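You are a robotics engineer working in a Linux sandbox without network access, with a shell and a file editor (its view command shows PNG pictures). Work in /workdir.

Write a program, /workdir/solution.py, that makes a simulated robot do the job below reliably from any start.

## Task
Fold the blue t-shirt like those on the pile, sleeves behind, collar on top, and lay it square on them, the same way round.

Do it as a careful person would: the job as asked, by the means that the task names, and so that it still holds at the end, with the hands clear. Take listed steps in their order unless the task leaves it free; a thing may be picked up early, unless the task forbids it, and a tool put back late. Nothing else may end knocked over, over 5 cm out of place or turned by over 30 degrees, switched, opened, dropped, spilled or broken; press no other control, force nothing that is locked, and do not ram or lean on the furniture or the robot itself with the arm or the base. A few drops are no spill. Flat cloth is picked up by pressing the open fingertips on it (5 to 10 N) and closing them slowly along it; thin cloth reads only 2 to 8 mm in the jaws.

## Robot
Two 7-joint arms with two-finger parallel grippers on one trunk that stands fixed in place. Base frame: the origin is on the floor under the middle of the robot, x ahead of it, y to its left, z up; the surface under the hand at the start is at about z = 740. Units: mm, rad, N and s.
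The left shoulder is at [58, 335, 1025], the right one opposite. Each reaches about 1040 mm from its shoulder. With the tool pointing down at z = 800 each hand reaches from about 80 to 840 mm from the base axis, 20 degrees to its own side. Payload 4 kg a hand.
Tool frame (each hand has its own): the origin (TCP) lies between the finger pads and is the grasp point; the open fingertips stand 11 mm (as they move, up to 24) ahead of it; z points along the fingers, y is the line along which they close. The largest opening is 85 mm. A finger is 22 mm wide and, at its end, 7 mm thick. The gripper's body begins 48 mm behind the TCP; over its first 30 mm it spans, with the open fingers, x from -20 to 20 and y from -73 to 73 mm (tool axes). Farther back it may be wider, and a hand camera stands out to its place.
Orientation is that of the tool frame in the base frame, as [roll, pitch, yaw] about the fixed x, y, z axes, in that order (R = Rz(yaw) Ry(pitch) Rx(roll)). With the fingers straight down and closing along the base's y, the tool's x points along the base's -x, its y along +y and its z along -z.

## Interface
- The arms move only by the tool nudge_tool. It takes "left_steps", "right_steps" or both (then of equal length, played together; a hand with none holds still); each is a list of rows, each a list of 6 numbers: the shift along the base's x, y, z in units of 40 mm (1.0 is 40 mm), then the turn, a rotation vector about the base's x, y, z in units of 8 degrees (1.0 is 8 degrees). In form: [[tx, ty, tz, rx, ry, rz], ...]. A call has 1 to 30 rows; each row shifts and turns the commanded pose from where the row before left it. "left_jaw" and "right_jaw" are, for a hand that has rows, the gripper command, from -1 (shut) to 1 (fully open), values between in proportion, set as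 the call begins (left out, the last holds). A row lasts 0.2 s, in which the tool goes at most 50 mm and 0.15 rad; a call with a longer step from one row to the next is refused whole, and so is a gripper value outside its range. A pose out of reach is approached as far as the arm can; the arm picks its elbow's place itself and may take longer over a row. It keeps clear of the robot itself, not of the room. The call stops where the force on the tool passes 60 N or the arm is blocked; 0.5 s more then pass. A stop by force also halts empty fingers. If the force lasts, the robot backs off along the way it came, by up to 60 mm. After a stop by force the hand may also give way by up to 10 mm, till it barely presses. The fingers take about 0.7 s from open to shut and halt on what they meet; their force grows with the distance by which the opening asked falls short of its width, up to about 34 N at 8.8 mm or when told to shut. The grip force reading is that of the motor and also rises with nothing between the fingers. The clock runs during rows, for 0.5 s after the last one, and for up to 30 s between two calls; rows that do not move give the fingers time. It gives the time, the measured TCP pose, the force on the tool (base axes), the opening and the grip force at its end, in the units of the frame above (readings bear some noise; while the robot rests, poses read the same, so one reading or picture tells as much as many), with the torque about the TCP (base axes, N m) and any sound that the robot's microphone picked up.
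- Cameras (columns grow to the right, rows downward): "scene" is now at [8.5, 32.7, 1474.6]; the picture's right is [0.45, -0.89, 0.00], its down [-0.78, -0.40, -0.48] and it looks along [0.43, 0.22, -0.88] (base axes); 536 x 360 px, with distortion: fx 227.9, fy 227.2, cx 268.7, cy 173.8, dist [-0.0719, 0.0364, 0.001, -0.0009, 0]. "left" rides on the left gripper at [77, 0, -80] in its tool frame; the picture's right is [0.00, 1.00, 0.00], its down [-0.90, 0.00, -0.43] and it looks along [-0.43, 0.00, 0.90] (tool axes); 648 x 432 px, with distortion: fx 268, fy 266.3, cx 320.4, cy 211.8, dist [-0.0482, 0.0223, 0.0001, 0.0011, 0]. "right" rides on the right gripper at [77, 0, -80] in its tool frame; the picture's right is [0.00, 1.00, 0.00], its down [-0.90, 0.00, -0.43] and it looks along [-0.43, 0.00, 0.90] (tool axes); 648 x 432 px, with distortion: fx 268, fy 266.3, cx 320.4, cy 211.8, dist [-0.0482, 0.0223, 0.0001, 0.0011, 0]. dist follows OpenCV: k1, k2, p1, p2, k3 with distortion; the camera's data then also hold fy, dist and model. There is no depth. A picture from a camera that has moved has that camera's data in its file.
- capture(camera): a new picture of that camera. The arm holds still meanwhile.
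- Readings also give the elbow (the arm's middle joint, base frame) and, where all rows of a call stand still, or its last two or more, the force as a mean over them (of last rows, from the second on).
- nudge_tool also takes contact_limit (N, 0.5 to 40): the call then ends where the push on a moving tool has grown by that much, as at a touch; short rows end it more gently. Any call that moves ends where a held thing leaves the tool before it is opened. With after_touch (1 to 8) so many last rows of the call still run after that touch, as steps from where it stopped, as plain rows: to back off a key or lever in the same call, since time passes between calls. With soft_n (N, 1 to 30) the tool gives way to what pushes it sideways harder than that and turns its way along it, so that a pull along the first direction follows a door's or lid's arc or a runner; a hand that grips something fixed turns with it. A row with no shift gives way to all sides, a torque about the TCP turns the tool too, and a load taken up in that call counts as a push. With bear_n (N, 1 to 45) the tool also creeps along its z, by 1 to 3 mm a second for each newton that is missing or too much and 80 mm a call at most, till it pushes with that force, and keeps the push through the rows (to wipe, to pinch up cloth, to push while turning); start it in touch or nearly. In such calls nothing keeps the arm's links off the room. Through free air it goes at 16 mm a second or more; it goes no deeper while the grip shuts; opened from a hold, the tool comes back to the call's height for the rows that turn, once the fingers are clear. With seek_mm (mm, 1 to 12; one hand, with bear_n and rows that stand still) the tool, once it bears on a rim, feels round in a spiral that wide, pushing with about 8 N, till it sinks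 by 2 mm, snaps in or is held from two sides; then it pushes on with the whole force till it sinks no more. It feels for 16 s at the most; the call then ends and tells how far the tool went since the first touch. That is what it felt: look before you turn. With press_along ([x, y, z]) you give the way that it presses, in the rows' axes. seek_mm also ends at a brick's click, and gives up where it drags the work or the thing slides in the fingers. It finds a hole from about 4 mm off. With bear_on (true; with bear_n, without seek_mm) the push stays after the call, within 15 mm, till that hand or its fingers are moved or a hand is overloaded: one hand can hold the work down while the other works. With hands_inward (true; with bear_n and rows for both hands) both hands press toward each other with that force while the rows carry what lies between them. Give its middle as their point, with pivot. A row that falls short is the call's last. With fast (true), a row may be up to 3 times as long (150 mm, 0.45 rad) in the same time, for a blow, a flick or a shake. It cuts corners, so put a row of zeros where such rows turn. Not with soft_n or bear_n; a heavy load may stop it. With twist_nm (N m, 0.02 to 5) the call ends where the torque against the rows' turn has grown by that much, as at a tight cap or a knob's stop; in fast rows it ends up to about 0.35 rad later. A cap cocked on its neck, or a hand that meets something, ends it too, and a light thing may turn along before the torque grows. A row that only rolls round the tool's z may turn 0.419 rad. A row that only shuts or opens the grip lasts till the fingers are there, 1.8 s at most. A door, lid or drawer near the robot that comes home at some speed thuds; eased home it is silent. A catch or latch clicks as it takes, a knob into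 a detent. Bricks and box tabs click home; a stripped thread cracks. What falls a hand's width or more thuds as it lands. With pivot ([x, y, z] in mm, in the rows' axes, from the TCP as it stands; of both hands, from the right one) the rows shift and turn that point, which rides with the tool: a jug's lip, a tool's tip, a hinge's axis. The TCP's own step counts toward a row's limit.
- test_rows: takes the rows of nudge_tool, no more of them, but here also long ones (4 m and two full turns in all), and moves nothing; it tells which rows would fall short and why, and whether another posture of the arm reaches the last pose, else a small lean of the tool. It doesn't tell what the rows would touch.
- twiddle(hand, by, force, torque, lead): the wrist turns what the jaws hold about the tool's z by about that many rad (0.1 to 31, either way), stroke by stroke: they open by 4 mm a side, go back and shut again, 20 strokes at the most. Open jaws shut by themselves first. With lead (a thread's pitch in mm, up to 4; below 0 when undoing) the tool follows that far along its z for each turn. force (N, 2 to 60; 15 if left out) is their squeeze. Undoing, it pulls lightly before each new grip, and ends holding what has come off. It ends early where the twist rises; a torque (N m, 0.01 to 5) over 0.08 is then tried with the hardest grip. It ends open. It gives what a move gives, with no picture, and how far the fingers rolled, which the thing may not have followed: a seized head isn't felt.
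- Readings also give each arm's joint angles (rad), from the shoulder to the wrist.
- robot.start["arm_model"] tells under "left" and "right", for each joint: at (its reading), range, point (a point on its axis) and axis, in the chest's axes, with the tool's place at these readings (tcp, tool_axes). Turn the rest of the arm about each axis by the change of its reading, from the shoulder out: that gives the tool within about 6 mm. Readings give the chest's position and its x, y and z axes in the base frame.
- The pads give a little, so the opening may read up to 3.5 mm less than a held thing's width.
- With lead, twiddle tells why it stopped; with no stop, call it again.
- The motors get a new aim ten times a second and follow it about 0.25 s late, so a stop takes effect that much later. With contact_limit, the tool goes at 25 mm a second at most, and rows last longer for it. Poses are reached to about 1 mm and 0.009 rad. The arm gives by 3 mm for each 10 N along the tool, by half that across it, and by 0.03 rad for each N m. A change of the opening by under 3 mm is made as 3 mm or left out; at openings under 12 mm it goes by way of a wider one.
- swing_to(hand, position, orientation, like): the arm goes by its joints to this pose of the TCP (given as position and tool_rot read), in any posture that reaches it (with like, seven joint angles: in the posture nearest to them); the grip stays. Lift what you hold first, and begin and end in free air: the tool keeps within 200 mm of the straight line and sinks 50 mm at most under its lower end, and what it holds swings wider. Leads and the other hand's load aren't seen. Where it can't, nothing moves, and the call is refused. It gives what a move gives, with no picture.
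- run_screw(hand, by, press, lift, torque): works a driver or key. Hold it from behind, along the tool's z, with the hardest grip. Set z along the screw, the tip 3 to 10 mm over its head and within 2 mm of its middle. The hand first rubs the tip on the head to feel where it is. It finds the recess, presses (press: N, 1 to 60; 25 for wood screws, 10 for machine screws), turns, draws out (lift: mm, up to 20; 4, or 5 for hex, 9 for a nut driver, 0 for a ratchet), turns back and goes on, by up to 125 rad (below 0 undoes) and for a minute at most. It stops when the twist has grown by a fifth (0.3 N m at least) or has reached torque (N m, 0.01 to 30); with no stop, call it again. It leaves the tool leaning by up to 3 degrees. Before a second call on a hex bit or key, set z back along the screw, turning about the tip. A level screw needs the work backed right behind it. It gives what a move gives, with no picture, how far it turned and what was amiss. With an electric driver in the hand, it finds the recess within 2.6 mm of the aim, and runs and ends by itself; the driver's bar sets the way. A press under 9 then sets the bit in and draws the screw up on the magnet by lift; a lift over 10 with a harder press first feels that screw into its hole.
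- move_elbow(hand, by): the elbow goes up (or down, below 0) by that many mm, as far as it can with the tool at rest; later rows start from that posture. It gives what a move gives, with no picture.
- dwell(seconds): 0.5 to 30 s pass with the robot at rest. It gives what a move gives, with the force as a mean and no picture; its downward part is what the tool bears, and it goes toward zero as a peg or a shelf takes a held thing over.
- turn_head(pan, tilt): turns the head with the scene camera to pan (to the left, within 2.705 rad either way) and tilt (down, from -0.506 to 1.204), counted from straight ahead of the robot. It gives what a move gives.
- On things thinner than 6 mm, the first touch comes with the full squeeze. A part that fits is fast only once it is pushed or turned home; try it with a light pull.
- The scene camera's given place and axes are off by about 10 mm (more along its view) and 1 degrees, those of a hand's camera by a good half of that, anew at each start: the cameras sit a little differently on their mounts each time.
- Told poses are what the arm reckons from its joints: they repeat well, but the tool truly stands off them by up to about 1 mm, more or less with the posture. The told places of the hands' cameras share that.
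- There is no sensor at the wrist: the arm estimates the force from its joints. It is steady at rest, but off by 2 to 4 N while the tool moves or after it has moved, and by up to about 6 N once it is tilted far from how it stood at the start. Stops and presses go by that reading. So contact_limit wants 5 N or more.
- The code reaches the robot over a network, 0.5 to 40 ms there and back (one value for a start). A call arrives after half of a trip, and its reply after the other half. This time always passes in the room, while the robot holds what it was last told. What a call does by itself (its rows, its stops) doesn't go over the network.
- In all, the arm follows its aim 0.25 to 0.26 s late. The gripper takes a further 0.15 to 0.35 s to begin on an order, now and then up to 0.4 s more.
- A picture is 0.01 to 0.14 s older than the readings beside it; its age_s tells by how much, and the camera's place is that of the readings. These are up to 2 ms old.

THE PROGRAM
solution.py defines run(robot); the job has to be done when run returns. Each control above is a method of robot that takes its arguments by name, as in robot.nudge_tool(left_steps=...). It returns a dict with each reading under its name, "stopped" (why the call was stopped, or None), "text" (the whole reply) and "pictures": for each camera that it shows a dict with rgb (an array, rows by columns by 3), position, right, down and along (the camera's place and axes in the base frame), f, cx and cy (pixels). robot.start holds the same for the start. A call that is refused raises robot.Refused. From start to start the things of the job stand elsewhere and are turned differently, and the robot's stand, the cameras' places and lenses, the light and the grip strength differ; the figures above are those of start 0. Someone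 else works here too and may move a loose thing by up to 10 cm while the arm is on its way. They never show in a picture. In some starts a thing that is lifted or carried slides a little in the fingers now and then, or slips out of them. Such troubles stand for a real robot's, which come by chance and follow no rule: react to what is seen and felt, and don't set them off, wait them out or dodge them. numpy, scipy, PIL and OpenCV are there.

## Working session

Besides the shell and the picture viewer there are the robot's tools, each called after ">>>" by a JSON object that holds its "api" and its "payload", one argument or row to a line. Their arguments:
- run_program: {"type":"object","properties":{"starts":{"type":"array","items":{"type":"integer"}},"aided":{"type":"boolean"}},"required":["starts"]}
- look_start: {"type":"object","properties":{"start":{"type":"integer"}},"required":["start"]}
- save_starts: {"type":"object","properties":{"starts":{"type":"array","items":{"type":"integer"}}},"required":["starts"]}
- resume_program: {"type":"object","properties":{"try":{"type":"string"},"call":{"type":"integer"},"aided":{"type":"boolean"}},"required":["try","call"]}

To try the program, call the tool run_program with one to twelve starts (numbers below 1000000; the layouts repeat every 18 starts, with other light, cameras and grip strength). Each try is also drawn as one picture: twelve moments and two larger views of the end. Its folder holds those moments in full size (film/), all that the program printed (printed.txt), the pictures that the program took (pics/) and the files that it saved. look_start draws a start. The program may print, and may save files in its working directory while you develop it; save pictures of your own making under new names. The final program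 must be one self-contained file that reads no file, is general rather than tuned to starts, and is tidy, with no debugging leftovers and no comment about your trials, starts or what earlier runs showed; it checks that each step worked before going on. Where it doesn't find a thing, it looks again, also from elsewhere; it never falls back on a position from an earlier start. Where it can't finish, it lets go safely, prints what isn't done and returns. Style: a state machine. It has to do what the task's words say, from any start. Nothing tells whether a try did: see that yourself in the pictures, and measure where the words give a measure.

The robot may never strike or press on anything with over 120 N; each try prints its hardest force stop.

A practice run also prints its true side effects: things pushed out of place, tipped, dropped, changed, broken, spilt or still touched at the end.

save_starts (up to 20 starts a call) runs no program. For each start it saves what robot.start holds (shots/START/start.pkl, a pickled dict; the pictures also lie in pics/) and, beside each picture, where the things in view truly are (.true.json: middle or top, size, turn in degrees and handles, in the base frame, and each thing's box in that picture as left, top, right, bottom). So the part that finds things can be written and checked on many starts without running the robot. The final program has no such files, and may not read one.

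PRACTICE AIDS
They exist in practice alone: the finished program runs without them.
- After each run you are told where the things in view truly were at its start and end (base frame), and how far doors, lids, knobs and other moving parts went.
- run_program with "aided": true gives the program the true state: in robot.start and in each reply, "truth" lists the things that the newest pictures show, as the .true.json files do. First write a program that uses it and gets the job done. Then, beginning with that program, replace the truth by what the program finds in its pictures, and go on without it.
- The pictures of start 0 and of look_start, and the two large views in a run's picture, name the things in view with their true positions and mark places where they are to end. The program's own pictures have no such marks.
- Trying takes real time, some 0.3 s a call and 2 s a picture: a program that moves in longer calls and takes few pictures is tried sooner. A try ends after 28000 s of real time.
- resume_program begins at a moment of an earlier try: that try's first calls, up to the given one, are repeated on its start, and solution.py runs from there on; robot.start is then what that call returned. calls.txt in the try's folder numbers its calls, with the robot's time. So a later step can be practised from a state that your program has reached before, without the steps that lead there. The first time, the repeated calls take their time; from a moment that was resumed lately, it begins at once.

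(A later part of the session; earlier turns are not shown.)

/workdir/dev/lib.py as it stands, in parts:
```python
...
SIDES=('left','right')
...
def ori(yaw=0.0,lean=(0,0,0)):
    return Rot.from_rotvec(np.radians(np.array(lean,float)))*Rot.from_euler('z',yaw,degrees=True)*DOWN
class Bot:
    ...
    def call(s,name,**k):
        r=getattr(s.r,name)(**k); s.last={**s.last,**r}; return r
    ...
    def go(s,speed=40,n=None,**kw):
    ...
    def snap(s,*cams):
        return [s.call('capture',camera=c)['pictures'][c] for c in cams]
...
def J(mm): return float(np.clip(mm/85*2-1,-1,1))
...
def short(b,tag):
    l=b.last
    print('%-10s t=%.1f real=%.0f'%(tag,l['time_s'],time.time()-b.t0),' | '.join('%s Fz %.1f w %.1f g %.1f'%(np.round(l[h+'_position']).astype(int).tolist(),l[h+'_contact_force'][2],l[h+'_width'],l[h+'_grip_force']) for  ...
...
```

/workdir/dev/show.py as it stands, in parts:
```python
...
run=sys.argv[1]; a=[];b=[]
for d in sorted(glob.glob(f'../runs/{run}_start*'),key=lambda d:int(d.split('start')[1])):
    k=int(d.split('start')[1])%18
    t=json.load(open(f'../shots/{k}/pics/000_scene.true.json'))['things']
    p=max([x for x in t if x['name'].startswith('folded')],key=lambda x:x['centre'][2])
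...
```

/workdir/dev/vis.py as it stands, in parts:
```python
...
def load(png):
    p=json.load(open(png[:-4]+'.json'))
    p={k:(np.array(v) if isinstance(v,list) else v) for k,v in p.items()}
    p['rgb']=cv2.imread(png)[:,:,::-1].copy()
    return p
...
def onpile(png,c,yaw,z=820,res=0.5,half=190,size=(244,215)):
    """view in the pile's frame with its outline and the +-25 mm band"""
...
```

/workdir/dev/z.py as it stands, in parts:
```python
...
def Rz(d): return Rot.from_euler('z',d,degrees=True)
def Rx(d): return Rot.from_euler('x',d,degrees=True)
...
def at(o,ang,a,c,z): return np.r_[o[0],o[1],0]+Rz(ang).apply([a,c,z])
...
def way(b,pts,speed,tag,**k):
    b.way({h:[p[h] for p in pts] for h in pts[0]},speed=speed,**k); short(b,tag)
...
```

```bash
cd /workdir; cat runs/012_start2/calls.txt; cat runs/012_start2/printed.txt | cut -c1-700; ls runs/012_start2/pics runs/012_start2/film
```

```text
1 1.4 s turn_head
2 4.3 s nudge_tool
3 5.5 s nudge_tool
4 6.6 s nudge_tool
5 7.5 s nudge_tool
6 9.4 s nudge_tool
7 15.0 s nudge_tool
8 19.3 s nudge_tool
9 19.3 s capture
10 23.3 s nudge_tool
11 24.8 s nudge_tool
12 27.7 s nudge_tool
13 29.3 s nudge_tool
14 29.3 s capture
15 31.1 s nudge_tool
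16 34.0 s nudge_tool
17 35.3 s nudge_tool
18 36.2 s nudge_tool
19 37.1 s nudge_tool
20 42.7 s nudge_tool
21 48.2 s nudge_tool
22 52.0 s nudge_tool
23 52.0 s capture
24 55.0 s nudge_tool
25 55.0 s capture
26 56.7 s nudge_tool
27 56.8 s capture
28 60.5 s nudge_tool
29 61.7 s nudge_tool
30 63.6 s nudge_tool
31 65.4 s nudge_tool
32 68.4 s nudge_tool
33 68.4 s capture
34 68.5 s capture
near       t=6.6 real=11 [508, 295, 764] Fz 3.2 w 50.3 g 0.1 | [541, -5, 764] Fz 1.7 w 50.3 g 0.2 
close      t=9.4 real=43 [509, 294, 766] Fz 5.5 w 23.5 g 0.5 | [542, -4, 766] Fz 4.8 w 22.4 g 1.1 
shut       t=15.0 real=111 [509, 294, 767] Fz 4.8 w 3.7 g 14.0 | [542, -4, 767] Fz 6.6 w 4.1 g 9.6 
up         t=19.3 real=159 [707, 110, 1024] Fz 1.3 w 3.7 g 14.2 | [590, -180, 1024] Fz -0.5 w 4.1 g 9.0 
  TRUTH up sides [ 85. 395. 140. 399.] {'centre': [666,-43,899],'corners': [[556,-222,852],[638,-238,838],[793,125,843],[699,138,946]],'top_z': 1016,'own_corners': [[690,115,780],[590,-203,781],[567,-225,839],[725,137,836]],'lies_open': 0.15,'neck': [683,-45,775]}
laid       t=23.3 real=197 [453, 213, 775] Fz 1.7 w 3.7 g 14.8 | [336, -77, 773] Fz 0.5 w 4.1 g 9.4 
open       t=24.8 real=208 [453, 213, 775] Fz 1.5 w 35.7 g 0.1 | [336, -77, 773] Fz 0.1 w 34.7 g 0.0 
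away       t=27.7 real=215 [515, 221, 964] Fz 0.6 w 35.7 g 0.0 | [376, -125, 964] Fz 0.0 w 34.7 g 0.0 
  TRUTH packet sides [222. 359. 210. 359.] {'centre': [494,32,747],'corners': [[320,-90,751],[524,-176,742],[660,156,742],[467,237,755]],'top_z': 765,'own_corners': [[660,156,742],[524,-176,742],[435,-160,741],[579,196,741]],'lies_open': 0.54,'neck': [614,-12,742]}
over       t=34.0 real=222 [454, 169, 924] Fz 1.2 w 35.7 g 0.1 | [621, 102, 923] Fz -0.3 w 34.7 g 0.0 
near       t=36.2 real=227 [454, 170, 768] Fz 2.2 w 50.7 g 0.6 | [622, 101, 769] Fz 0.4 w 50.0 g 0.1 
close      t=42.7 real=280 [455, 170, 769] Fz 5.0 w 23.5 g 0.4 | [624, 104, 769] Fz 5.3 w 22.1 g 1.6 
shut       t=48.2 real=335 [455, 170, 770] Fz 7.0 w 6.8 g 12.2 | [623, 103, 770] Fz 5.5 w 6.5 g 12.9 
up         t=52.0 real=365 [366, -41, 1090] Fz 0.5 w 6.5 g 10.5 | [528, -133, 1116] Fz -1.5 w 6.5 g 11.6 
  TRUTH up sides [274. 115. 261. 274.] {'centre': [436,-112,967],'corners': [[321,-138,826],[565,-174,945],[570,-161,1059],[338,-44,1083]],'top_z': 1111,'own_corners': [[550,-130,1046],[536,-145,808],[446,-153,741],[482,-88,959]],'lies_open': 0.11,'neck': [556,-156,1001]}
over pile  t=55.0 real=388 [384, -337, 1090] Fz 2.1 w 6.5 g 9.9 | [564, -384, 1123] Fz -0.3 w 6.1 g 10.9 
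  TRUTH over sides [271. 272. 118. 228.] {'centre': [471,-391,975],'corners': [[357,-347,1084],[372,-440,830],[612,-424,957],[581,-387,1065]],'top_z': 1118,'own_corners': [[581,-387,1054],[576,-402,817],[508,-334,804],[510,-368,964]],'lies_open': 0.1,'neck': [597,-410,1013]}
flap       t=56.7 real=402 [372, -420, 1009] Fz 0.9 w 6.5 g 9.9 | [552, -466, 1038] Fz 1.1 w 6.1 g 10.1 
  TRUTH flap sides [261. 140. 300. 126.] {'centre': [461,-455,906],'corners': [[341,-475,891],[599,-509,873],[573,-388,808],[351,-424,1006]],'top_z': 1034,'own_corners': [[570,-470,969],[573,-388,808],[507,-337,806],[497,-446,881]],'lies_open': 0.16,'neck': [585,-490,929]}
laid       t=60.5 real=432 [394, -258, 836] Fz 1.9 w 6.5 g 10.4 | [577, -290, 843] Fz 1.0 w 6.1 g 11.1 
open       t=61.7 real=441 [394, -258, 840] Fz 1.3 w 30.3 g 0.0 | [577, -290, 847] Fz -0.5 w 29.9 g 0.0 
away       t=63.6 real=449 [407, -178, 962] Fz 1.2 w 30.3 g 0.1 | [588, -212, 972] Fz -0.4 w 29.9 g 0.1 
look       t=68.4 real=454 [451, 252, 1049] Fz -0.3 w 85.3 g 0.0 | [476, -431, 1080] Fz -1.2 w 84.7 g 0.1 
  TRUTH end sides [243. 203. 222. 170.] {'centre': [471,-375,817],'corners': [[347,-435,854],[583,-482,819],[589,-279,814],[368,-268,829]],'top_z': 857,'own_corners': [[586,-338,804],[571,-386,804],[508,-337,803],[508,-401,812]],'lies_open': 0.28,'neck': [594,-398,806]}
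runs/012_start2/film:
00_0s.png
01_5s.png
02_19s.png
03_25s.png
04_29s.png
05_35s.png
06_48s.png
07_52s.png
08_55s.png
09_57s.png
10_68s.png
11_68s.png

runs/012_start2/pics:
000_left.json
000_left.png
000_right.json
000_right.png
000_scene.json
000_scene.png
011_scene.json
011_scene.png
017_scene.json
017_scene.png
029_scene.json
029_scene.png
031_scene.json
031_scene.png
033_scene.json
033_scene.png
040_right.json
040_right.png
041_scene.json
041_scene.png
```

View /workdir/runs/012_start2/film.png

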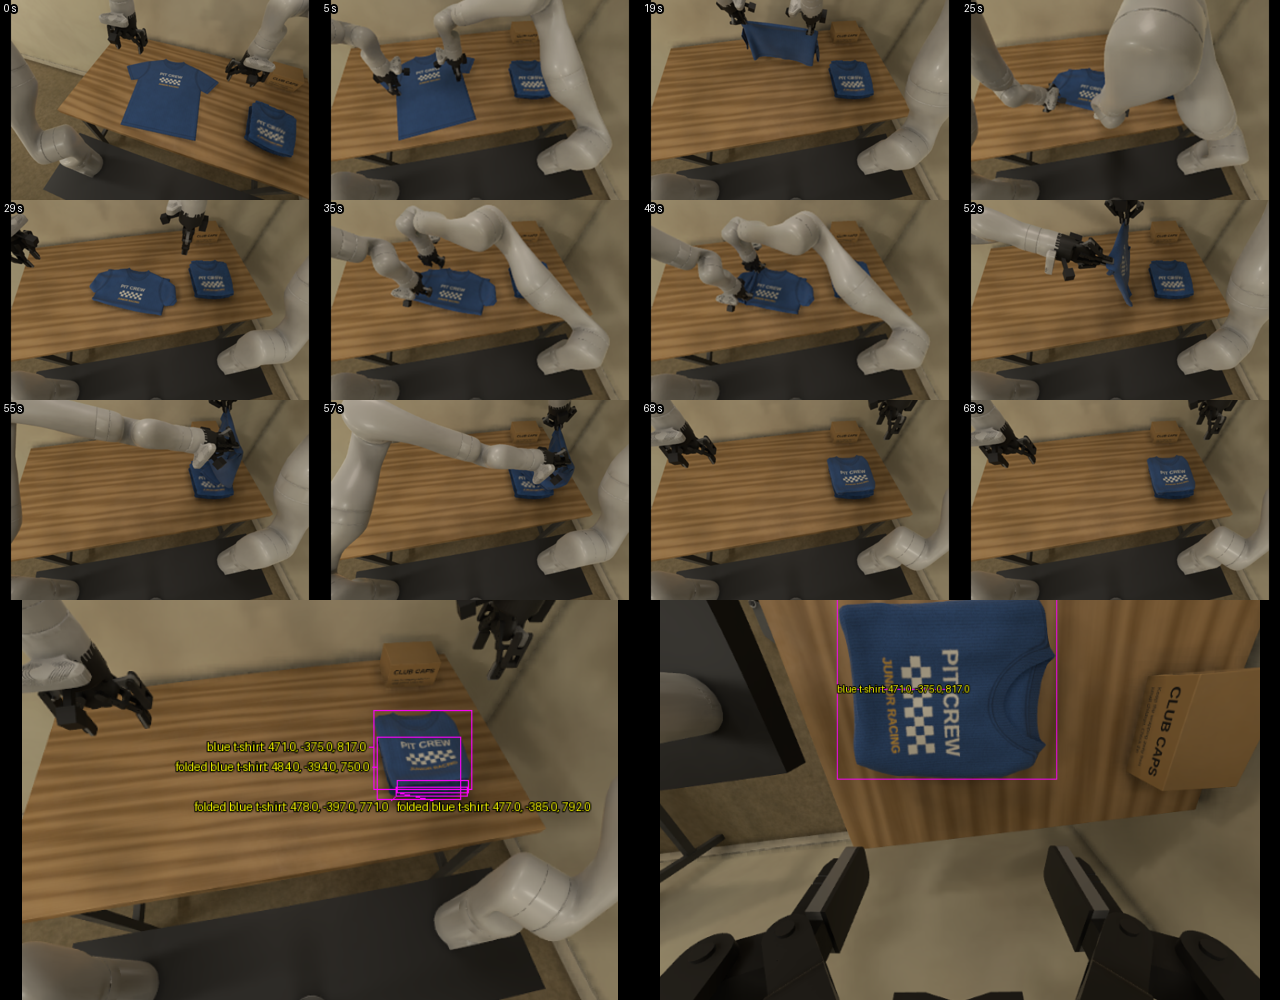

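```bash
cd /workdir/dev; grep -h "top_z" ../runs/00[89]*/printed.txt | tail -5 | cut -c1-300; cat > p1.py <<'E'
def brief(b,tag):
    b.snap('scene')
    t=[x for x in b.last['truth'] if x['name']=='blue t-shirt'][0]
    P=b.pile; R=Rz(-(P['yaw']+90)); f=lambda p:np.round(R.apply(np.array(p,float)-[*P['centre'][:2],802])).astype(int).tolist()
    print(tag,'top',t['top_z']-802,'C',[f(p) for p in t['corners']],'own',[f(p) for p in t['own_corners']],'neck',f(t['neck']),'open',t['lies_open'])
def run(robot):
    b=Bot(robot); b.pile=pile=dict(centre=[477,-385,792],yaw=-98); pc=pile['centre']; pa=-8
    brief(b,'before')
    side=(at(pc,pa,-215,-40,860),ori(-90+pa))
    b.go(right=(side[0]+[0,0,150],side[1]),speed=48); b.go(right=side,speed=48); b.snap('right')
    q=ori(-90+pa)
    for a,c in ((-108,-70),(-108,-25)):
        b.go(right=(at(pc,pa,a,c,910),q),speed=48,right_jaw=-1)
        b.go(right=(at(pc,pa,a,c,802+24+8),q),speed=20); short(b,'pat')
        brief(b,'pressed')
        b.go(right=(at(pc,pa,a,c,910),q),speed=30); brief(b,'after')
    b.go(right=(side[0]+[0,0,60],side[1]),speed=48,right_jaw=1);b.go(right=side,speed=48); b.snap('right')
    b.go(right=(at(pc,pa,0,30,1080),q),speed=48); b.snap('right'); brief(b,'end')
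E
cat lib.py z.py p1.py > ../solution.py
```

```text
  TRUTH up hemgap 136 tipgap 31 sides [195.  99. 221.  98.] {'name': 'blue t-shirt', 'centre': [532.0, 87.0, 973.0], 'corners': [[470.0, 189.0, 869.0], [488.0, -5.0, 860.0], [580.0, -29.0, 889.0], [568.0, 191.0, 869.0]], 'top_z': 1095.0, 'own_corners': [[503.0, 153.0, 856.0], [525.0, 19.0, 849.0], [
  TRUTH over hemgap 117 tipgap 28 sides [ 92. 213.  97. 183.] {'name': 'blue t-shirt', 'centre': [611.0, -410.0, 971.0], 'corners': [[550.0, -491.0, 858.0], [628.0, -529.0, 889.0], [671.0, -322.0, 866.0], [575.0, -310.0, 863.0]], 'top_z': 1093.0, 'own_corners': [[596.0, -355.0, 854.0], [587.0, -471.
  TRUTH touch hemgap 132 tipgap 32 sides [109. 226.  83. 217.] {'name': 'blue t-shirt', 'centre': [555.0, -397.0, 895.0], 'corners': [[492.0, -484.0, 866.0], [579.0, -522.0, 812.0], [618.0, -300.0, 792.0], [553.0, -277.0, 839.0]], 'top_z': 1016.0, 'own_corners': [[571.0, -339.0, 804.0], [564.0, -471
  TRUTH laid hemgap 134 tipgap 28 sides [209. 241. 216. 198.] {'name': 'blue t-shirt', 'centre': [467.0, -384.0, 817.0], 'corners': [[350.0, -468.0, 823.0], [552.0, -519.0, 805.0], [591.0, -282.0, 824.0], [375.0, -272.0, 827.0]], 'top_z': 843.0, 'own_corners': [[573.0, -334.0, 806.0], [543.0, -465.0
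  TRUTH end hemgap 136 tipgap 27 sides [216. 242. 221. 191.] {'name': 'blue t-shirt', 'centre': [468.0, -385.0, 817.0], 'corners': [[345.0, -463.0, 820.0], [553.0, -519.0, 801.0], [592.0, -281.0, 820.0], [371.0, -274.0, 821.0]], 'top_z': 842.0, 'own_corners': [[573.0, -333.0, 805.0], [544.0, -466.0,
```

>>> {"api": "resume_program", "payload": {
  "try": "012_start2",
  "call": 34,
  "aided": true
}}

```text
start 2: the program ran to its end; ended at 83 s after 20 calls; force stops 0; side effects: none; picture: runs/013_start2/film.png
truly, at the start (base frame, mm): blue t-shirt middle [545.0, 147.0, 742.0], its own corners (two of the hem, then the upper outer ends) [[266.0, 299.0, 742.0], [307.0, -63.0, 743.0], [702.0, -111.0, 742.0], [640.0, 434.0, 743.0]], the middle of its top edge [768.0, 172.0, 742.0], 100% lying open; folded blue t-shirt middle [477.0, -385.0, 792.0], turned -98.0 degrees; folded blue t-shirt middle [478.0, -397.0, 771.0], turned -97.0 degrees; folded blue t-shirt middle [484.0, -394.0, 750.0], turned -100.0 degrees
truly, at the end (base frame, mm): blue t-shirt middle [470.0, -375.0, 815.0], its own corners (two of the hem, then the upper outer ends) [[586.0, -338.0, 804.0], [571.0, -387.0, 804.0], [508.0, -337.0, 803.0], [507.0, -401.0, 812.0]], the middle of its top edge [593.0, -399.0, 806.0], 28% lying open; folded blue t-shirt middle [477.0, -385.0, 792.0], turned -98.0 degrees; folded blue t-shirt middle [478.0, -397.0, 771.0], turned -97.0 degrees; folded blue t-shirt middle [484.0, -394.0, 750.0], turned -100.0 degrees
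before top 55.0 C [[-122, -68, 52], [118, -81, 17], [96, 121, 12], [-124, 101, 27]] own [[101, 62, 2], [93, 12, 2], [24, 52, 1], [33, -12, 10]] neck [118, 3, 4] open 0.28
pat        t=74.0 real=11 [451, 251, 1049] Fz -0.2 w 85.3 g 0.0 | [361, -439, 835] Fz 6.1 w 0.0 g 27.0 
pressed top 35.0 C [[-114, -77, 4], [118, -82, 18], [96, 119, 15], [-125, 100, 27]] own [[101, 62, 2], [93, 11, 2], [24, 52, 1], [32, -12, 10]] neck [117, 2, 4] open 0.28
after top 41.0 C [[-125, -68, 30], [117, -81, 17], [96, 120, 13], [-124, 100, 28]] own [[101, 62, 2], [93, 11, 2], [24, 52, 1], [33, -12, 10]] neck [117, 2, 3] open 0.28
pat        t=77.4 real=30 [451, 250, 1049] Fz -0.2 w 85.3 g 0.1 | [366, -394, 834] Fz 0.9 w 0.0 g 26.8 
pressed top 36.0 C [[-127, -63, 15], [108, -88, 15], [96, 119, 14], [-125, 98, 28]] own [[101, 62, 2], [93, 11, 2], [24, 52, 1], [32, -12, 10]] neck [117, 2, 4] open 0.28
after top 38.0 C [[-127, -66, 28], [116, -82, 18], [96, 120, 13], [-124, 100, 28]] own [[101, 62, 2], [93, 11, 2], [24, 52, 1], [32, -12, 10]] neck [117, 2, 4] open 0.28
end top 38.0 C [[-127, -66, 28], [116, -82, 18], [96, 120, 13], [-124, 100, 28]] own [[101, 62, 2], [93, 11, 2], [24, 52, 1], [32, -12, 10]] neck [117, 2, 4] open 0.28
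```

```bash
cd /workdir/dev; ls ../runs/013_start2/pics; python3 -c "
import cv2,glob,numpy as np
f=sorted(glob.glob('../runs/013_start2/pics/*_right.png'))[-3:]
im=[np.clip(cv2.imread(x)*1.7,0,255).astype(np.uint8) for x in f]
im.append(np.clip(cv2.imread('../runs/012_start2/pics/040_right.png')*1.7,0,255).astype(np.uint8))
cv2.imwrite('/tmp/a.png',np.vstack([np.hstack(im[:2]),np.hstack(im[2:])]))"
```

```text
045_scene.json
045_scene.png
046_scene.json
046_scene.png
049_right.json
049_right.png
053_scene.json
053_scene.png
055_scene.json
055_scene.png
058_scene.json
058_scene.png
060_scene.json
060_scene.png
063_right.json
063_right.png
065_right.json
065_right.png
066_scene.json
066_scene.png
```

View /tmp/a.png

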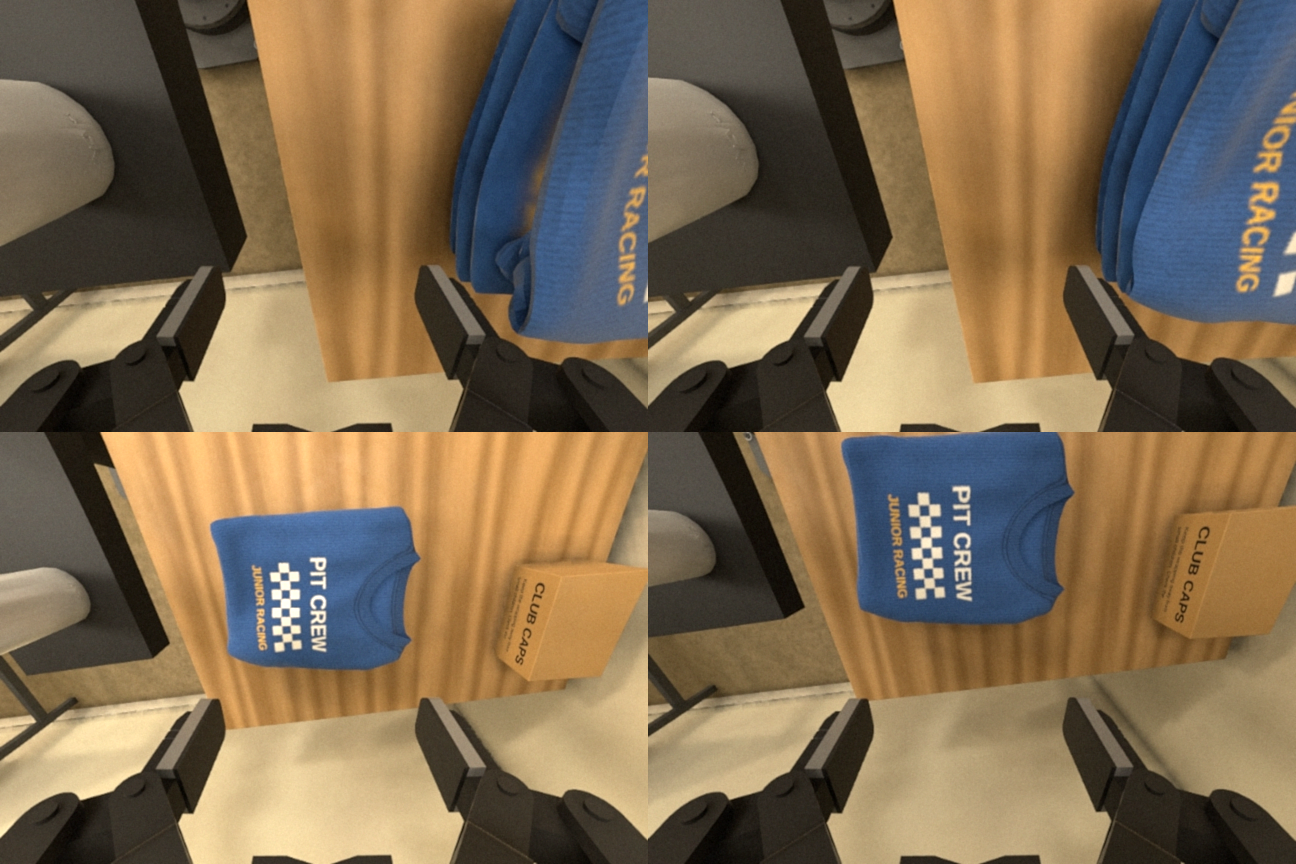

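```bash
cd /workdir/dev; sed -n 20,26p ../runs/012_start0/calls.txt; cat > y.py <<'E'
def brief(b,tag):
    b.snap('scene')
    t=[x for x in b.last['truth'] if x['name']=='blue t-shirt'][0]
    P=b.pile; R=Rz(-(P['yaw']+90)); f=lambda p:np.round(R.apply(np.array(p,float)-[*P['centre'][:2],802])).astype(int).tolist()
    C=sorted((f(p) for p in t['corners']),key=lambda p:np.arctan2(p[1],p[0]))
    print(tag,'top',t['top_z']-802,'C',C,'own',[f(p) for p in t['own_corners']],'neck',f(t['neck']),'mid',f(t['centre']))
def quiet(b,tag):
    if b.last.get('stopped'): print(tag,b.last['stopped'])
def toppile(T): return max([x for x in T if x['name'].startswith('folded')],key=lambda x:x['centre'][2])
def lay(b,pile,path,a_near=22,a_far=207,pitch=12,TL=70,TR=25,dz=18,off=18,da=-116,marks=(),pats=((-105,-80),(-105,-30))):
    A={'left':a_near,'right':a_far}; Q={'left':ori(0,(0,-pitch,0)),'right':ori(-180,(0,-pitch,0))}
    pc=pile['centre']; pa=pile['yaw']+90
    def P(c,H,kh=1,f=1,e=0,dc=0):
        out={}
        for h,t,s in (('left',TL+e*(60-TL),-.5),('right',TR+e*(38-TR),.5)):
            F=at(pc,pa,A[h]+da,c+s*dc+off*f*np.sin(np.radians(t)),802+H+s*dz*kh); q=Rz(pa)*Rx(-t)*Q[h]
            out[h]=(F-q.apply([0,0,24]),q)
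        return out
    for i,(speed,seg) in enumerate(path):
        way(b,[P(*p) for p in seg],speed,'seg')
        if i in marks: brief(b,'seg%d'%i)
    end=path[-1][1][-1][0]
    b.call('nudge_tool',**{h+'_steps':[[0,0,0.1,0,0,0]] for h in SIDES},**{h+'_jaw':J(30) for h in SIDES})
    way(b,[P(end+30,50,0,0,1),P(end+80,150,0,0,.6)],35,'away')
    b.go(left=((420,100,1000),Rx(-20)*ori(0)),speed=48,left_jaw=1)
    q=ori(-90+pa)
    b.go(left=((450,250,1050),ori(0)),right=(at(pc,pa,0,30,1080),q),speed=48,right_jaw=1)
    b.snap('right'); brief(b,'laid')
    if pats:
        for a,c in pats:
            b.go(right=(at(pc,pa,a,c,900),q),speed=48,right_jaw=-1)
            b.go(right=(at(pc,pa,a,c,802+24+8),q),speed=25)
            b.go(right=(at(pc,pa,a,c,890),q),speed=40)
        b.go(right=(at(pc,pa,0,30,1080),q),speed=48,right_jaw=1); b.snap('right'); brief(b,'end')
short=quiet
E
cat > p2.py <<'E'
def run(robot):
    b=Bot(robot); b.pile=toppile(robot.start['truth'])
    lay(b,b.pile,[(28,[(80,300),(-45,290)]),(20,[(-88,248),(-88,195)]),(20,[(-45,152),(22,88,1,.7,.2),(62,53,.5,.3,.7),(82,28,0,0,1),(88,22,0,0,1)])],marks=(0,1),dz=15)
E
cat lib.py z.py y.py p2.py > ../solution.py
```

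```text
20 42.7 s nudge_tool
21 48.2 s nudge_tool
22 51.9 s nudge_tool
23 51.9 s capture
24 55.2 s nudge_tool
25 55.2 s capture
26 57.0 s nudge_tool
```

>>> {"api": "resume_program", "payload": {
  "try": "012_start2",
  "call": 23,
  "aided": true
}}

```text
start 2: the program ran to its end; ended at 77 s after 20 calls; force stops 0; side effects: none; picture: runs/014_start2/film.png
truly, at the start (base frame, mm): blue t-shirt middle [545.0, 147.0, 742.0], its own corners (two of the hem, then the upper outer ends) [[266.0, 299.0, 742.0], [307.0, -63.0, 743.0], [702.0, -111.0, 742.0], [640.0, 434.0, 743.0]], the middle of its top edge [768.0, 172.0, 742.0], 100% lying open; folded blue t-shirt middle [477.0, -385.0, 792.0], turned -98.0 degrees; folded blue t-shirt middle [478.0, -397.0, 771.0], turned -97.0 degrees; folded blue t-shirt middle [484.0, -394.0, 750.0], turned -100.0 degrees
truly, at the end (base frame, mm): blue t-shirt middle [468.0, -392.0, 813.0], its own corners (two of the hem, then the upper outer ends) [[586.0, -346.0, 804.0], [559.0, -432.0, 803.0], [495.0, -370.0, 803.0], [502.0, -399.0, 807.0]], the middle of its top edge [594.0, -404.0, 805.0], 31% lying open; folded blue t-shirt middle [477.0, -385.0, 792.0], turned -98.0 degrees; folded blue t-shirt middle [478.0, -397.0, 771.0], turned -97.0 degrees; folded blue t-shirt middle [484.0, -394.0, 750.0], turned -100.0 degrees
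seg0 top 314.0 C [[-124, -21, 284], [-102, -104, 28], [137, -56, 152], [103, -29, 260]] own [[103, -29, 249], [96, -38, 13], [17, 17, 2], [28, -19, 160]] neck [121, -48, 208] mid [-8, -47, 173]
seg1 top 219.0 C [[-119, -55, 194], [-119, -140, 50], [138, -108, 62], [91, -39, 11]] own [[104, -72, 154], [91, -39, 11], [16, 17, 5], [27, -60, 67]] neck [121, -92, 114] mid [-7, -89, 95]
laid top 36.0 C [[-106, -124, 4], [112, -114, 17], [100, 108, 18], [-124, 93, 28]] own [[103, 54, 2], [88, -35, 1], [16, 17, 1], [27, -10, 5]] neck [119, -3, 3] mid [-8, -8, 11]
end top 36.0 C [[-107, -124, -1], [111, -114, 18], [100, 108, 18], [-124, 93, 29]] own [[103, 54, 2], [88, -35, 1], [16, 17, 1], [27, -10, 5]] neck [119, -3, 3] mid [-8, -8, 11]
```

>>> {"api": "resume_program", "payload": {
  "try": "012_start0",
  "call": 23,
  "aided": true
}}

```text
start 0: the program ran to its end; ended at 78 s after 20 calls; force stops 0; side effects: none; picture: runs/015_start0/film.png
truly, at the start (base frame, mm): blue t-shirt middle [476.0, 49.0, 742.0], its own corners (two of the hem, then the upper outer ends) [[195.0, 197.0, 742.0], [242.0, -165.0, 743.0], [637.0, -207.0, 742.0], [567.0, 338.0, 743.0]], the middle of its top edge [698.0, 78.0, 742.0], 100% lying open; folded blue t-shirt middle [412.0, -420.0, 792.0], turned -88.0 degrees; folded blue t-shirt middle [419.0, -424.0, 771.0], turned -87.0 degrees; folded blue t-shirt middle [421.0, -419.0, 750.0], turned -90.0 degrees
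truly, at the end (base frame, mm): blue t-shirt middle [406.0, -420.0, 814.0], its own corners (two of the hem, then the upper outer ends) [[512.0, -370.0, 803.0], [508.0, -448.0, 804.0], [438.0, -400.0, 803.0], [435.0, -432.0, 819.0]], the middle of its top edge [533.0, -410.0, 804.0], 29% lying open; folded blue t-shirt middle [412.0, -420.0, 792.0], turned -88.0 degrees; folded blue t-shirt middle [419.0, -424.0, 771.0], turned -87.0 degrees; folded blue t-shirt middle [421.0, -419.0, 750.0], turned -90.0 degrees
seg0 top 314.0 C [[-126, -16, 282], [-99, -99, 48], [142, -48, 159], [98, -15, 28]] own [[103, -37, 238], [101, -26, 26], [27, 19, 1], [27, -33, 152]] neck [125, -45, 216] mid [-5, -46, 175]
seg1 top 219.0 C [[-128, -61, 189], [-122, -116, 81], [139, -109, 66], [92, -21, 4]] own [[100, -78, 143], [95, -32, 2], [27, 19, 3], [23, -69, 59]] neck [123, -93, 122] mid [-7, -83, 97]
laid top 48.0 C [[-100, -97, 5], [111, -114, 12], [102, 117, 12], [-124, 101, 27]] own [[102, 46, 1], [95, -31, 2], [27, 19, 1], [24, -14, 16]] neck [122, 7, 2] mid [-5, -1, 13]
end top 37.0 C [[-101, -98, 5], [108, -116, 13], [102, 117, 11], [-124, 102, 25]] own [[102, 46, 1], [95, -31, 2], [27, 19, 1], [23, -13, 17]] neck [121, 6, 2] mid [-6, 0, 12]
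```

```bash
cd /workdir/dev; cat > show2.py <<'E'
import sys,glob,re
from vis import *
a=[]
for run in sys.argv[1:]:
  for d in sorted(glob.glob(f'../runs/{run}_start*'),key=lambda d:int(d.split('start')[1])):
    k=int(d.split('start')[1])%18
    t=json.load(open(f'../shots/{k}/pics/000_scene.true.json'))['things']
    p=max([x for x in t if x['name'].startswith('folded')],key=lambda x:x['centre'][2])
    fs=sorted(glob.glob(d+'/pics/*_right.png'))
    m=onpile(fs[-1],p['centre'],p['yaw'],z=818,res=0.78,half=165); cv2.putText(m,d.split('/')[-1],(5,18),0,0.6,(0,0,0),2); a.append(m)
while len(a)>3 and len(a)%3: a.append(a[0]*0)
cv2.imwrite('/tmp/a.png',np.vstack([np.hstack(a[i:i+3]) for i in range(0,len(a),3)]))
E
python3 show2.py 013 014 015
```

```text
(no output)
```

View /tmp/a.png

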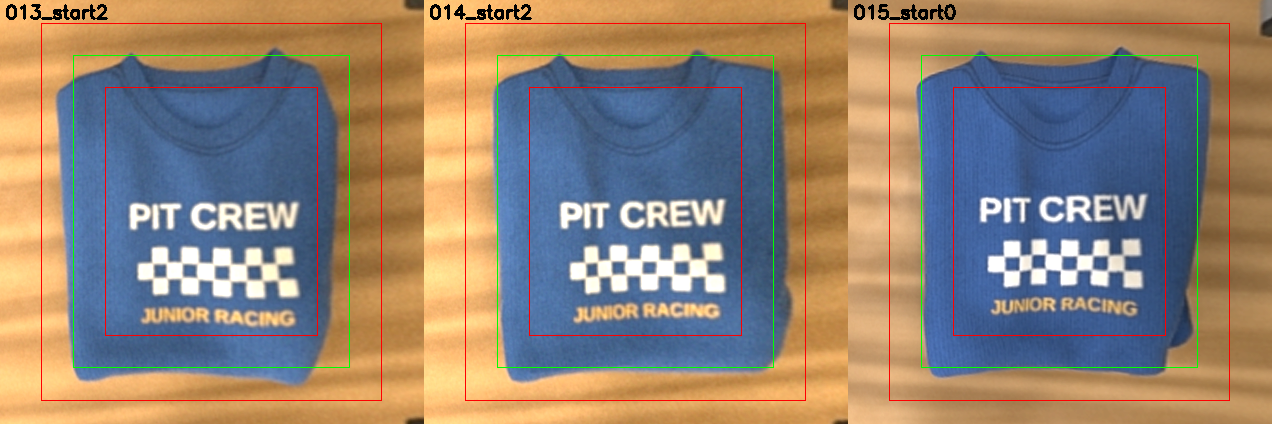

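```bash
cd /workdir/dev; python3 -c "
import cv2,glob,numpy as np
rows=[]
for r,u in (('014_start2','012_start2/pics/029_scene.png'),('015_start0','012_start0/pics/029_scene.png')):
  f=['../runs/'+u]+sorted(glob.glob('../runs/%s/pics/*_scene.png'%r))[-4:-2]
  print(f)
  o=[]
  for i,x in enumerate(f):
    im=cv2.imread(x); x0=(230,330,330)[i]
    o.append(cv2.resize(np.clip(im[20:220,x0:x0+150]*1.8,0,255).astype(np.uint8),None,fx=2.4,fy=2.4,interpolation=cv2.INTER_CUBIC))
  rows.append(np.hstack(o))
cv2.imwrite('/tmp/a.png',np.vstack(rows))"
```

```text
['../runs/012_start2/pics/029_scene.png', '../runs/014_start2/pics/033_scene.png', '../runs/014_start2/pics/035_scene.png']
['../runs/012_start0/pics/029_scene.png', '../runs/015_start0/pics/033_scene.png', '../runs/015_start0/pics/035_scene.png'][ WARN:0@0.105] global loadsave.cpp:275 findDecoder imread_('../runs/012_start0/pics/029_scene.png'): can't open/read file: check file path/integrity
Traceback (most recent call last):
  File "<string>", line 10, in <module>
    o.append(cv2.resize(np.clip(im[20:220,x0:x0+150]*1.8,0,255).astype(np.uint8),None,fx=2.4,fy=2.4,interpolation=cv2.INTER_CUBIC))
                                ~~^^^^^^^^^^^^^^^^^^
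TypeError: 'NoneType' object is not subscriptable
```

View /tmp/a.png

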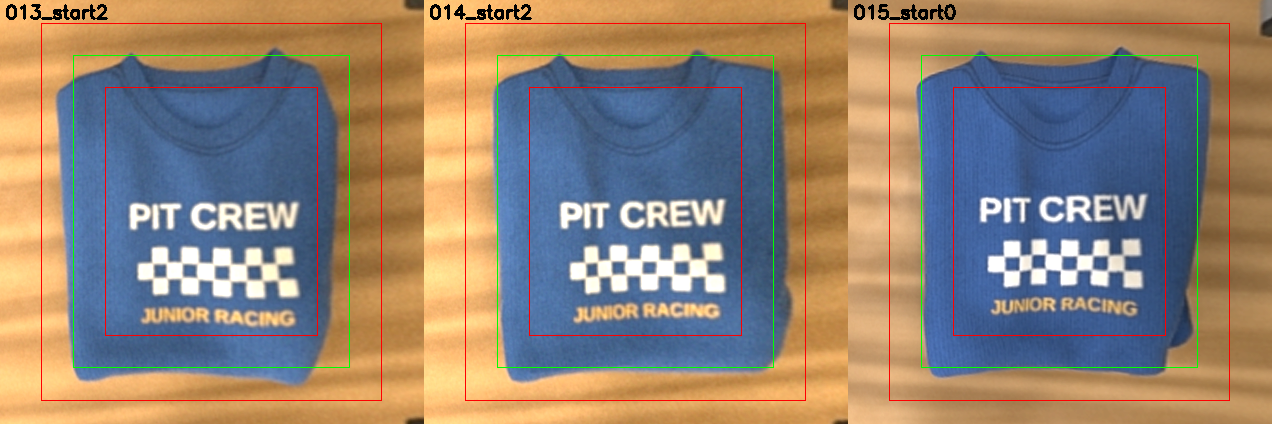

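```bash
cd /workdir/dev; python3 -c "
import cv2,glob,numpy as np
rows=[]
for r,u in (('014_start2','012_start2'),('015_start0','012_start0')):
  f=[sorted(glob.glob('../runs/%s/pics/*_scene.png'%u))[3]]+sorted(glob.glob('../runs/%s/pics/*_scene.png'%r))[-4:-2]
  o=[]
  for i,x in enumerate(f):
    im=cv2.imread(x); x0=(230,330,330)[i]
    o.append(cv2.resize(np.clip(im[20:220,x0:x0+150]*1.8,0,255).astype(np.uint8),None,fx=2.4,fy=2.4,interpolation=cv2.INTER_CUBIC))
  rows.append(np.hstack(o))
cv2.imwrite('/tmp/b.png',np.vstack(rows))"
```

```text
(no output)
```

View /tmp/b.png

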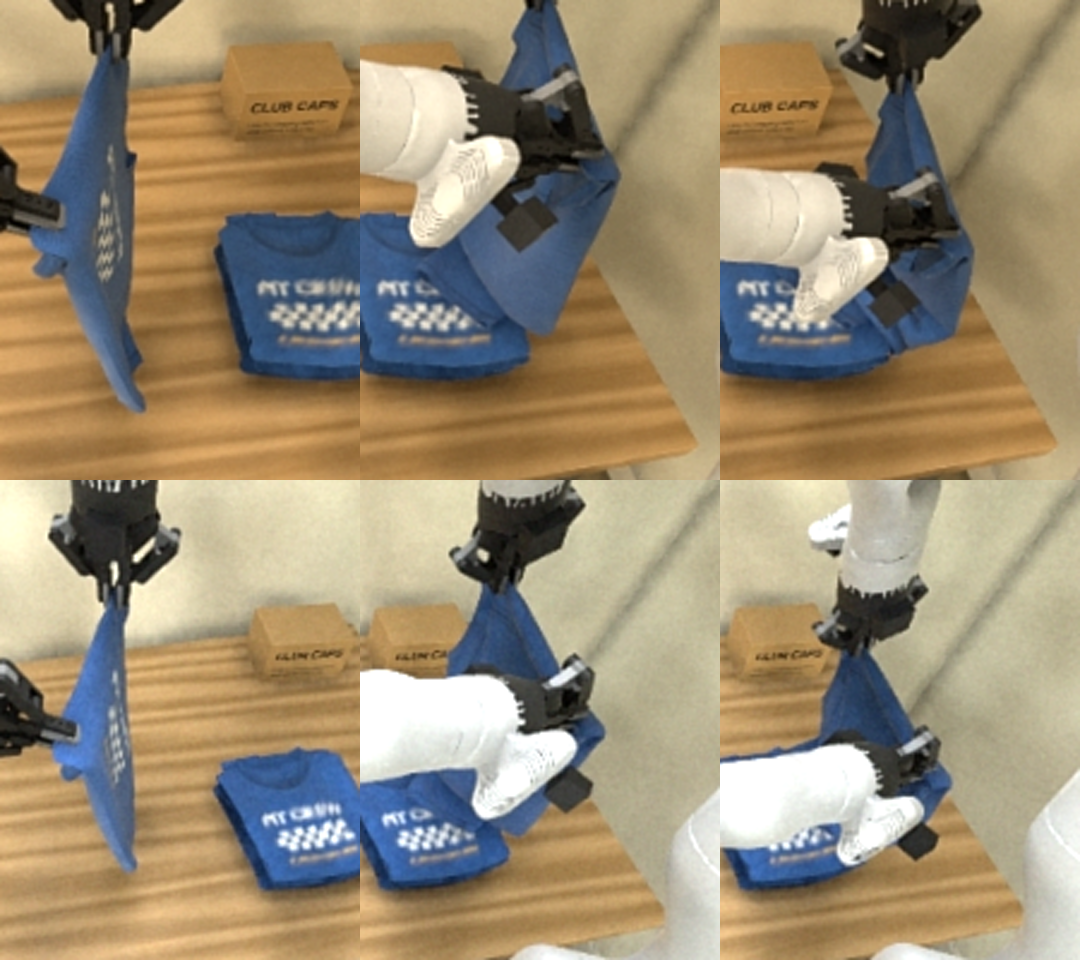

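```bash
cd /workdir/dev; cat > p2.py <<'E'
def run(robot):
    b=Bot(robot); b.pile=toppile(robot.start['truth'])
    lay(b,b.pile,[(28,[(130,310),(80,256)]),(22,[(-88,250)]),(20,[(-88,195)]),(20,[(-45,152),(22,88,1,.7,.2),(62,53,.5,.3,.7),(82,28,0,0,1),(88,22,0,0,1)])],marks=(0,1,2),dz=15)
E
cat lib.py z.py y.py p2.py > ../solution.py
```

```text
(no output)
```

>>> {"api": "resume_program", "payload": {
  "try": "012_start2",
  "call": 23,
  "aided": true
}}

```text
start 2: the program ran to its end; ended at 78 s after 22 calls; force stops 0; side effects: none; picture: runs/016_start2/film.png
truly, at the start (base frame, mm): blue t-shirt middle [545.0, 147.0, 742.0], its own corners (two of the hem, then the upper outer ends) [[266.0, 299.0, 742.0], [307.0, -63.0, 743.0], [702.0, -111.0, 742.0], [640.0, 434.0, 743.0]], the middle of its top edge [768.0, 172.0, 742.0], 100% lying open; folded blue t-shirt middle [477.0, -385.0, 792.0], turned -98.0 degrees; folded blue t-shirt middle [478.0, -397.0, 771.0], turned -97.0 degrees; folded blue t-shirt middle [484.0, -394.0, 750.0], turned -100.0 degrees
truly, at the end (base frame, mm): blue t-shirt middle [468.0, -381.0, 814.0], its own corners (two of the hem, then the upper outer ends) [[585.0, -338.0, 804.0], [564.0, -408.0, 804.0], [512.0, -335.0, 803.0], [503.0, -405.0, 809.0]], the middle of its top edge [593.0, -401.0, 803.0], 29% lying open; folded blue t-shirt middle [477.0, -385.0, 792.0], turned -98.0 degrees; folded blue t-shirt middle [478.0, -397.0, 771.0], turned -97.0 degrees; folded blue t-shirt middle [484.0, -394.0, 750.0], turned -100.0 degrees
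seg0 top 280.0 C [[137, 66, 118], [89, 134, -6], [-119, 113, 254], [-118, 64, 45]] own [[103, 98, 215], [89, 128, -16], [15, 112, -61], [28, 103, 126]] neck [122, 75, 174] mid [-8, 86, 140]
seg1 top 275.0 C [[-120, -28, 2], [-114, -99, 198], [135, -91, 227], [28, 54, 1]] own [[103, -67, 211], [91, -11, 6], [28, 54, 1], [27, -59, 122]] neck [121, -85, 170] mid [-8, -69, 138]
seg2 top 218.0 C [[-122, -30, 7], [-126, -113, 21], [138, -103, 58], [28, 54, 2]] own [[104, -70, 153], [90, -12, 5], [28, 54, 2], [26, -60, 65]] neck [122, -89, 113] mid [-9, -76, 93]
laid top 36.0 C [[-126, -101, 14], [113, -102, 11], [96, 112, 17], [-125, 94, 28]] own [[100, 62, 2], [89, -11, 2], [28, 54, 1], [29, -16, 7]] neck [117, 1, 1] mid [-9, 3, 12]
end top 36.0 C [[-126, -103, 8], [112, -102, 11], [96, 112, 17], [-125, 94, 28]] own [[100, 62, 2], [89, -11, 2], [28, 54, 1], [29, -16, 7]] neck [117, 0, 1] mid [-9, 3, 12]
```

>>> {"api": "resume_program", "payload": {
  "try": "012_start0",
  "call": 23,
  "aided": true
}}

```text
start 0: the program ran to its end; ended at 79 s after 22 calls; force stops 0; side effects: none; picture: runs/017_start0/film.png
truly, at the start (base frame, mm): blue t-shirt middle [476.0, 49.0, 742.0], its own corners (two of the hem, then the upper outer ends) [[195.0, 197.0, 742.0], [242.0, -165.0, 743.0], [637.0, -207.0, 742.0], [567.0, 338.0, 743.0]], the middle of its top edge [698.0, 78.0, 742.0], 100% lying open; folded blue t-shirt middle [412.0, -420.0, 792.0], turned -88.0 degrees; folded blue t-shirt middle [419.0, -424.0, 771.0], turned -87.0 degrees; folded blue t-shirt middle [421.0, -419.0, 750.0], turned -90.0 degrees
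truly, at the end (base frame, mm): blue t-shirt middle [406.0, -417.0, 813.0], its own corners (two of the hem, then the upper outer ends) [[511.0, -376.0, 803.0], [508.0, -436.0, 803.0], [448.0, -365.0, 803.0], [435.0, -450.0, 811.0]], the middle of its top edge [534.0, -410.0, 806.0], 29% lying open; folded blue t-shirt middle [412.0, -420.0, 792.0], turned -88.0 degrees; folded blue t-shirt middle [419.0, -424.0, 771.0], turned -87.0 degrees; folded blue t-shirt middle [421.0, -419.0, 750.0], turned -90.0 degrees
seg0 top 280.0 C [[141, 64, 126], [94, 134, -1], [-127, 109, 248], [-106, 59, 24]] own [[101, 91, 205], [96, 124, -3], [16, 122, -61], [26, 97, 119]] neck [125, 75, 183] mid [-5, 86, 142]
seg1 top 274.0 C [[-113, -35, 6], [-123, -89, 229], [139, -92, 235], [37, 55, 1]] own [[102, -76, 199], [97, -17, 8], [37, 55, 1], [26, -65, 114]] neck [125, -85, 177] mid [-5, -68, 140]
seg2 top 220.0 C [[-114, -36, 5], [-119, -119, 70], [142, -95, 66], [38, 54, 1]] own [[101, -79, 144], [96, -19, 8], [38, 54, 1], [24, -71, 59]] neck [124, -89, 123] mid [-7, -76, 97]
laid top 42.0 C [[-117, -91, 18], [120, -99, 16], [102, 115, 12], [-125, 99, 26]] own [[100, 41, 1], [95, -19, 1], [38, 54, 1], [22, -31, 9]] neck [122, 6, 4] mid [-6, 3, 12]
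end top 32.0 C [[-119, -90, 16], [119, -99, 16], [102, 115, 12], [-125, 99, 26]] own [[100, 41, 1], [95, -19, 1], [38, 54, 1], [22, -31, 9]] neck [122, 6, 4] mid [-6, 3, 11]
```

```bash
cd /workdir/dev; python3 show2.py 016 017
```

```text
(no output)
```

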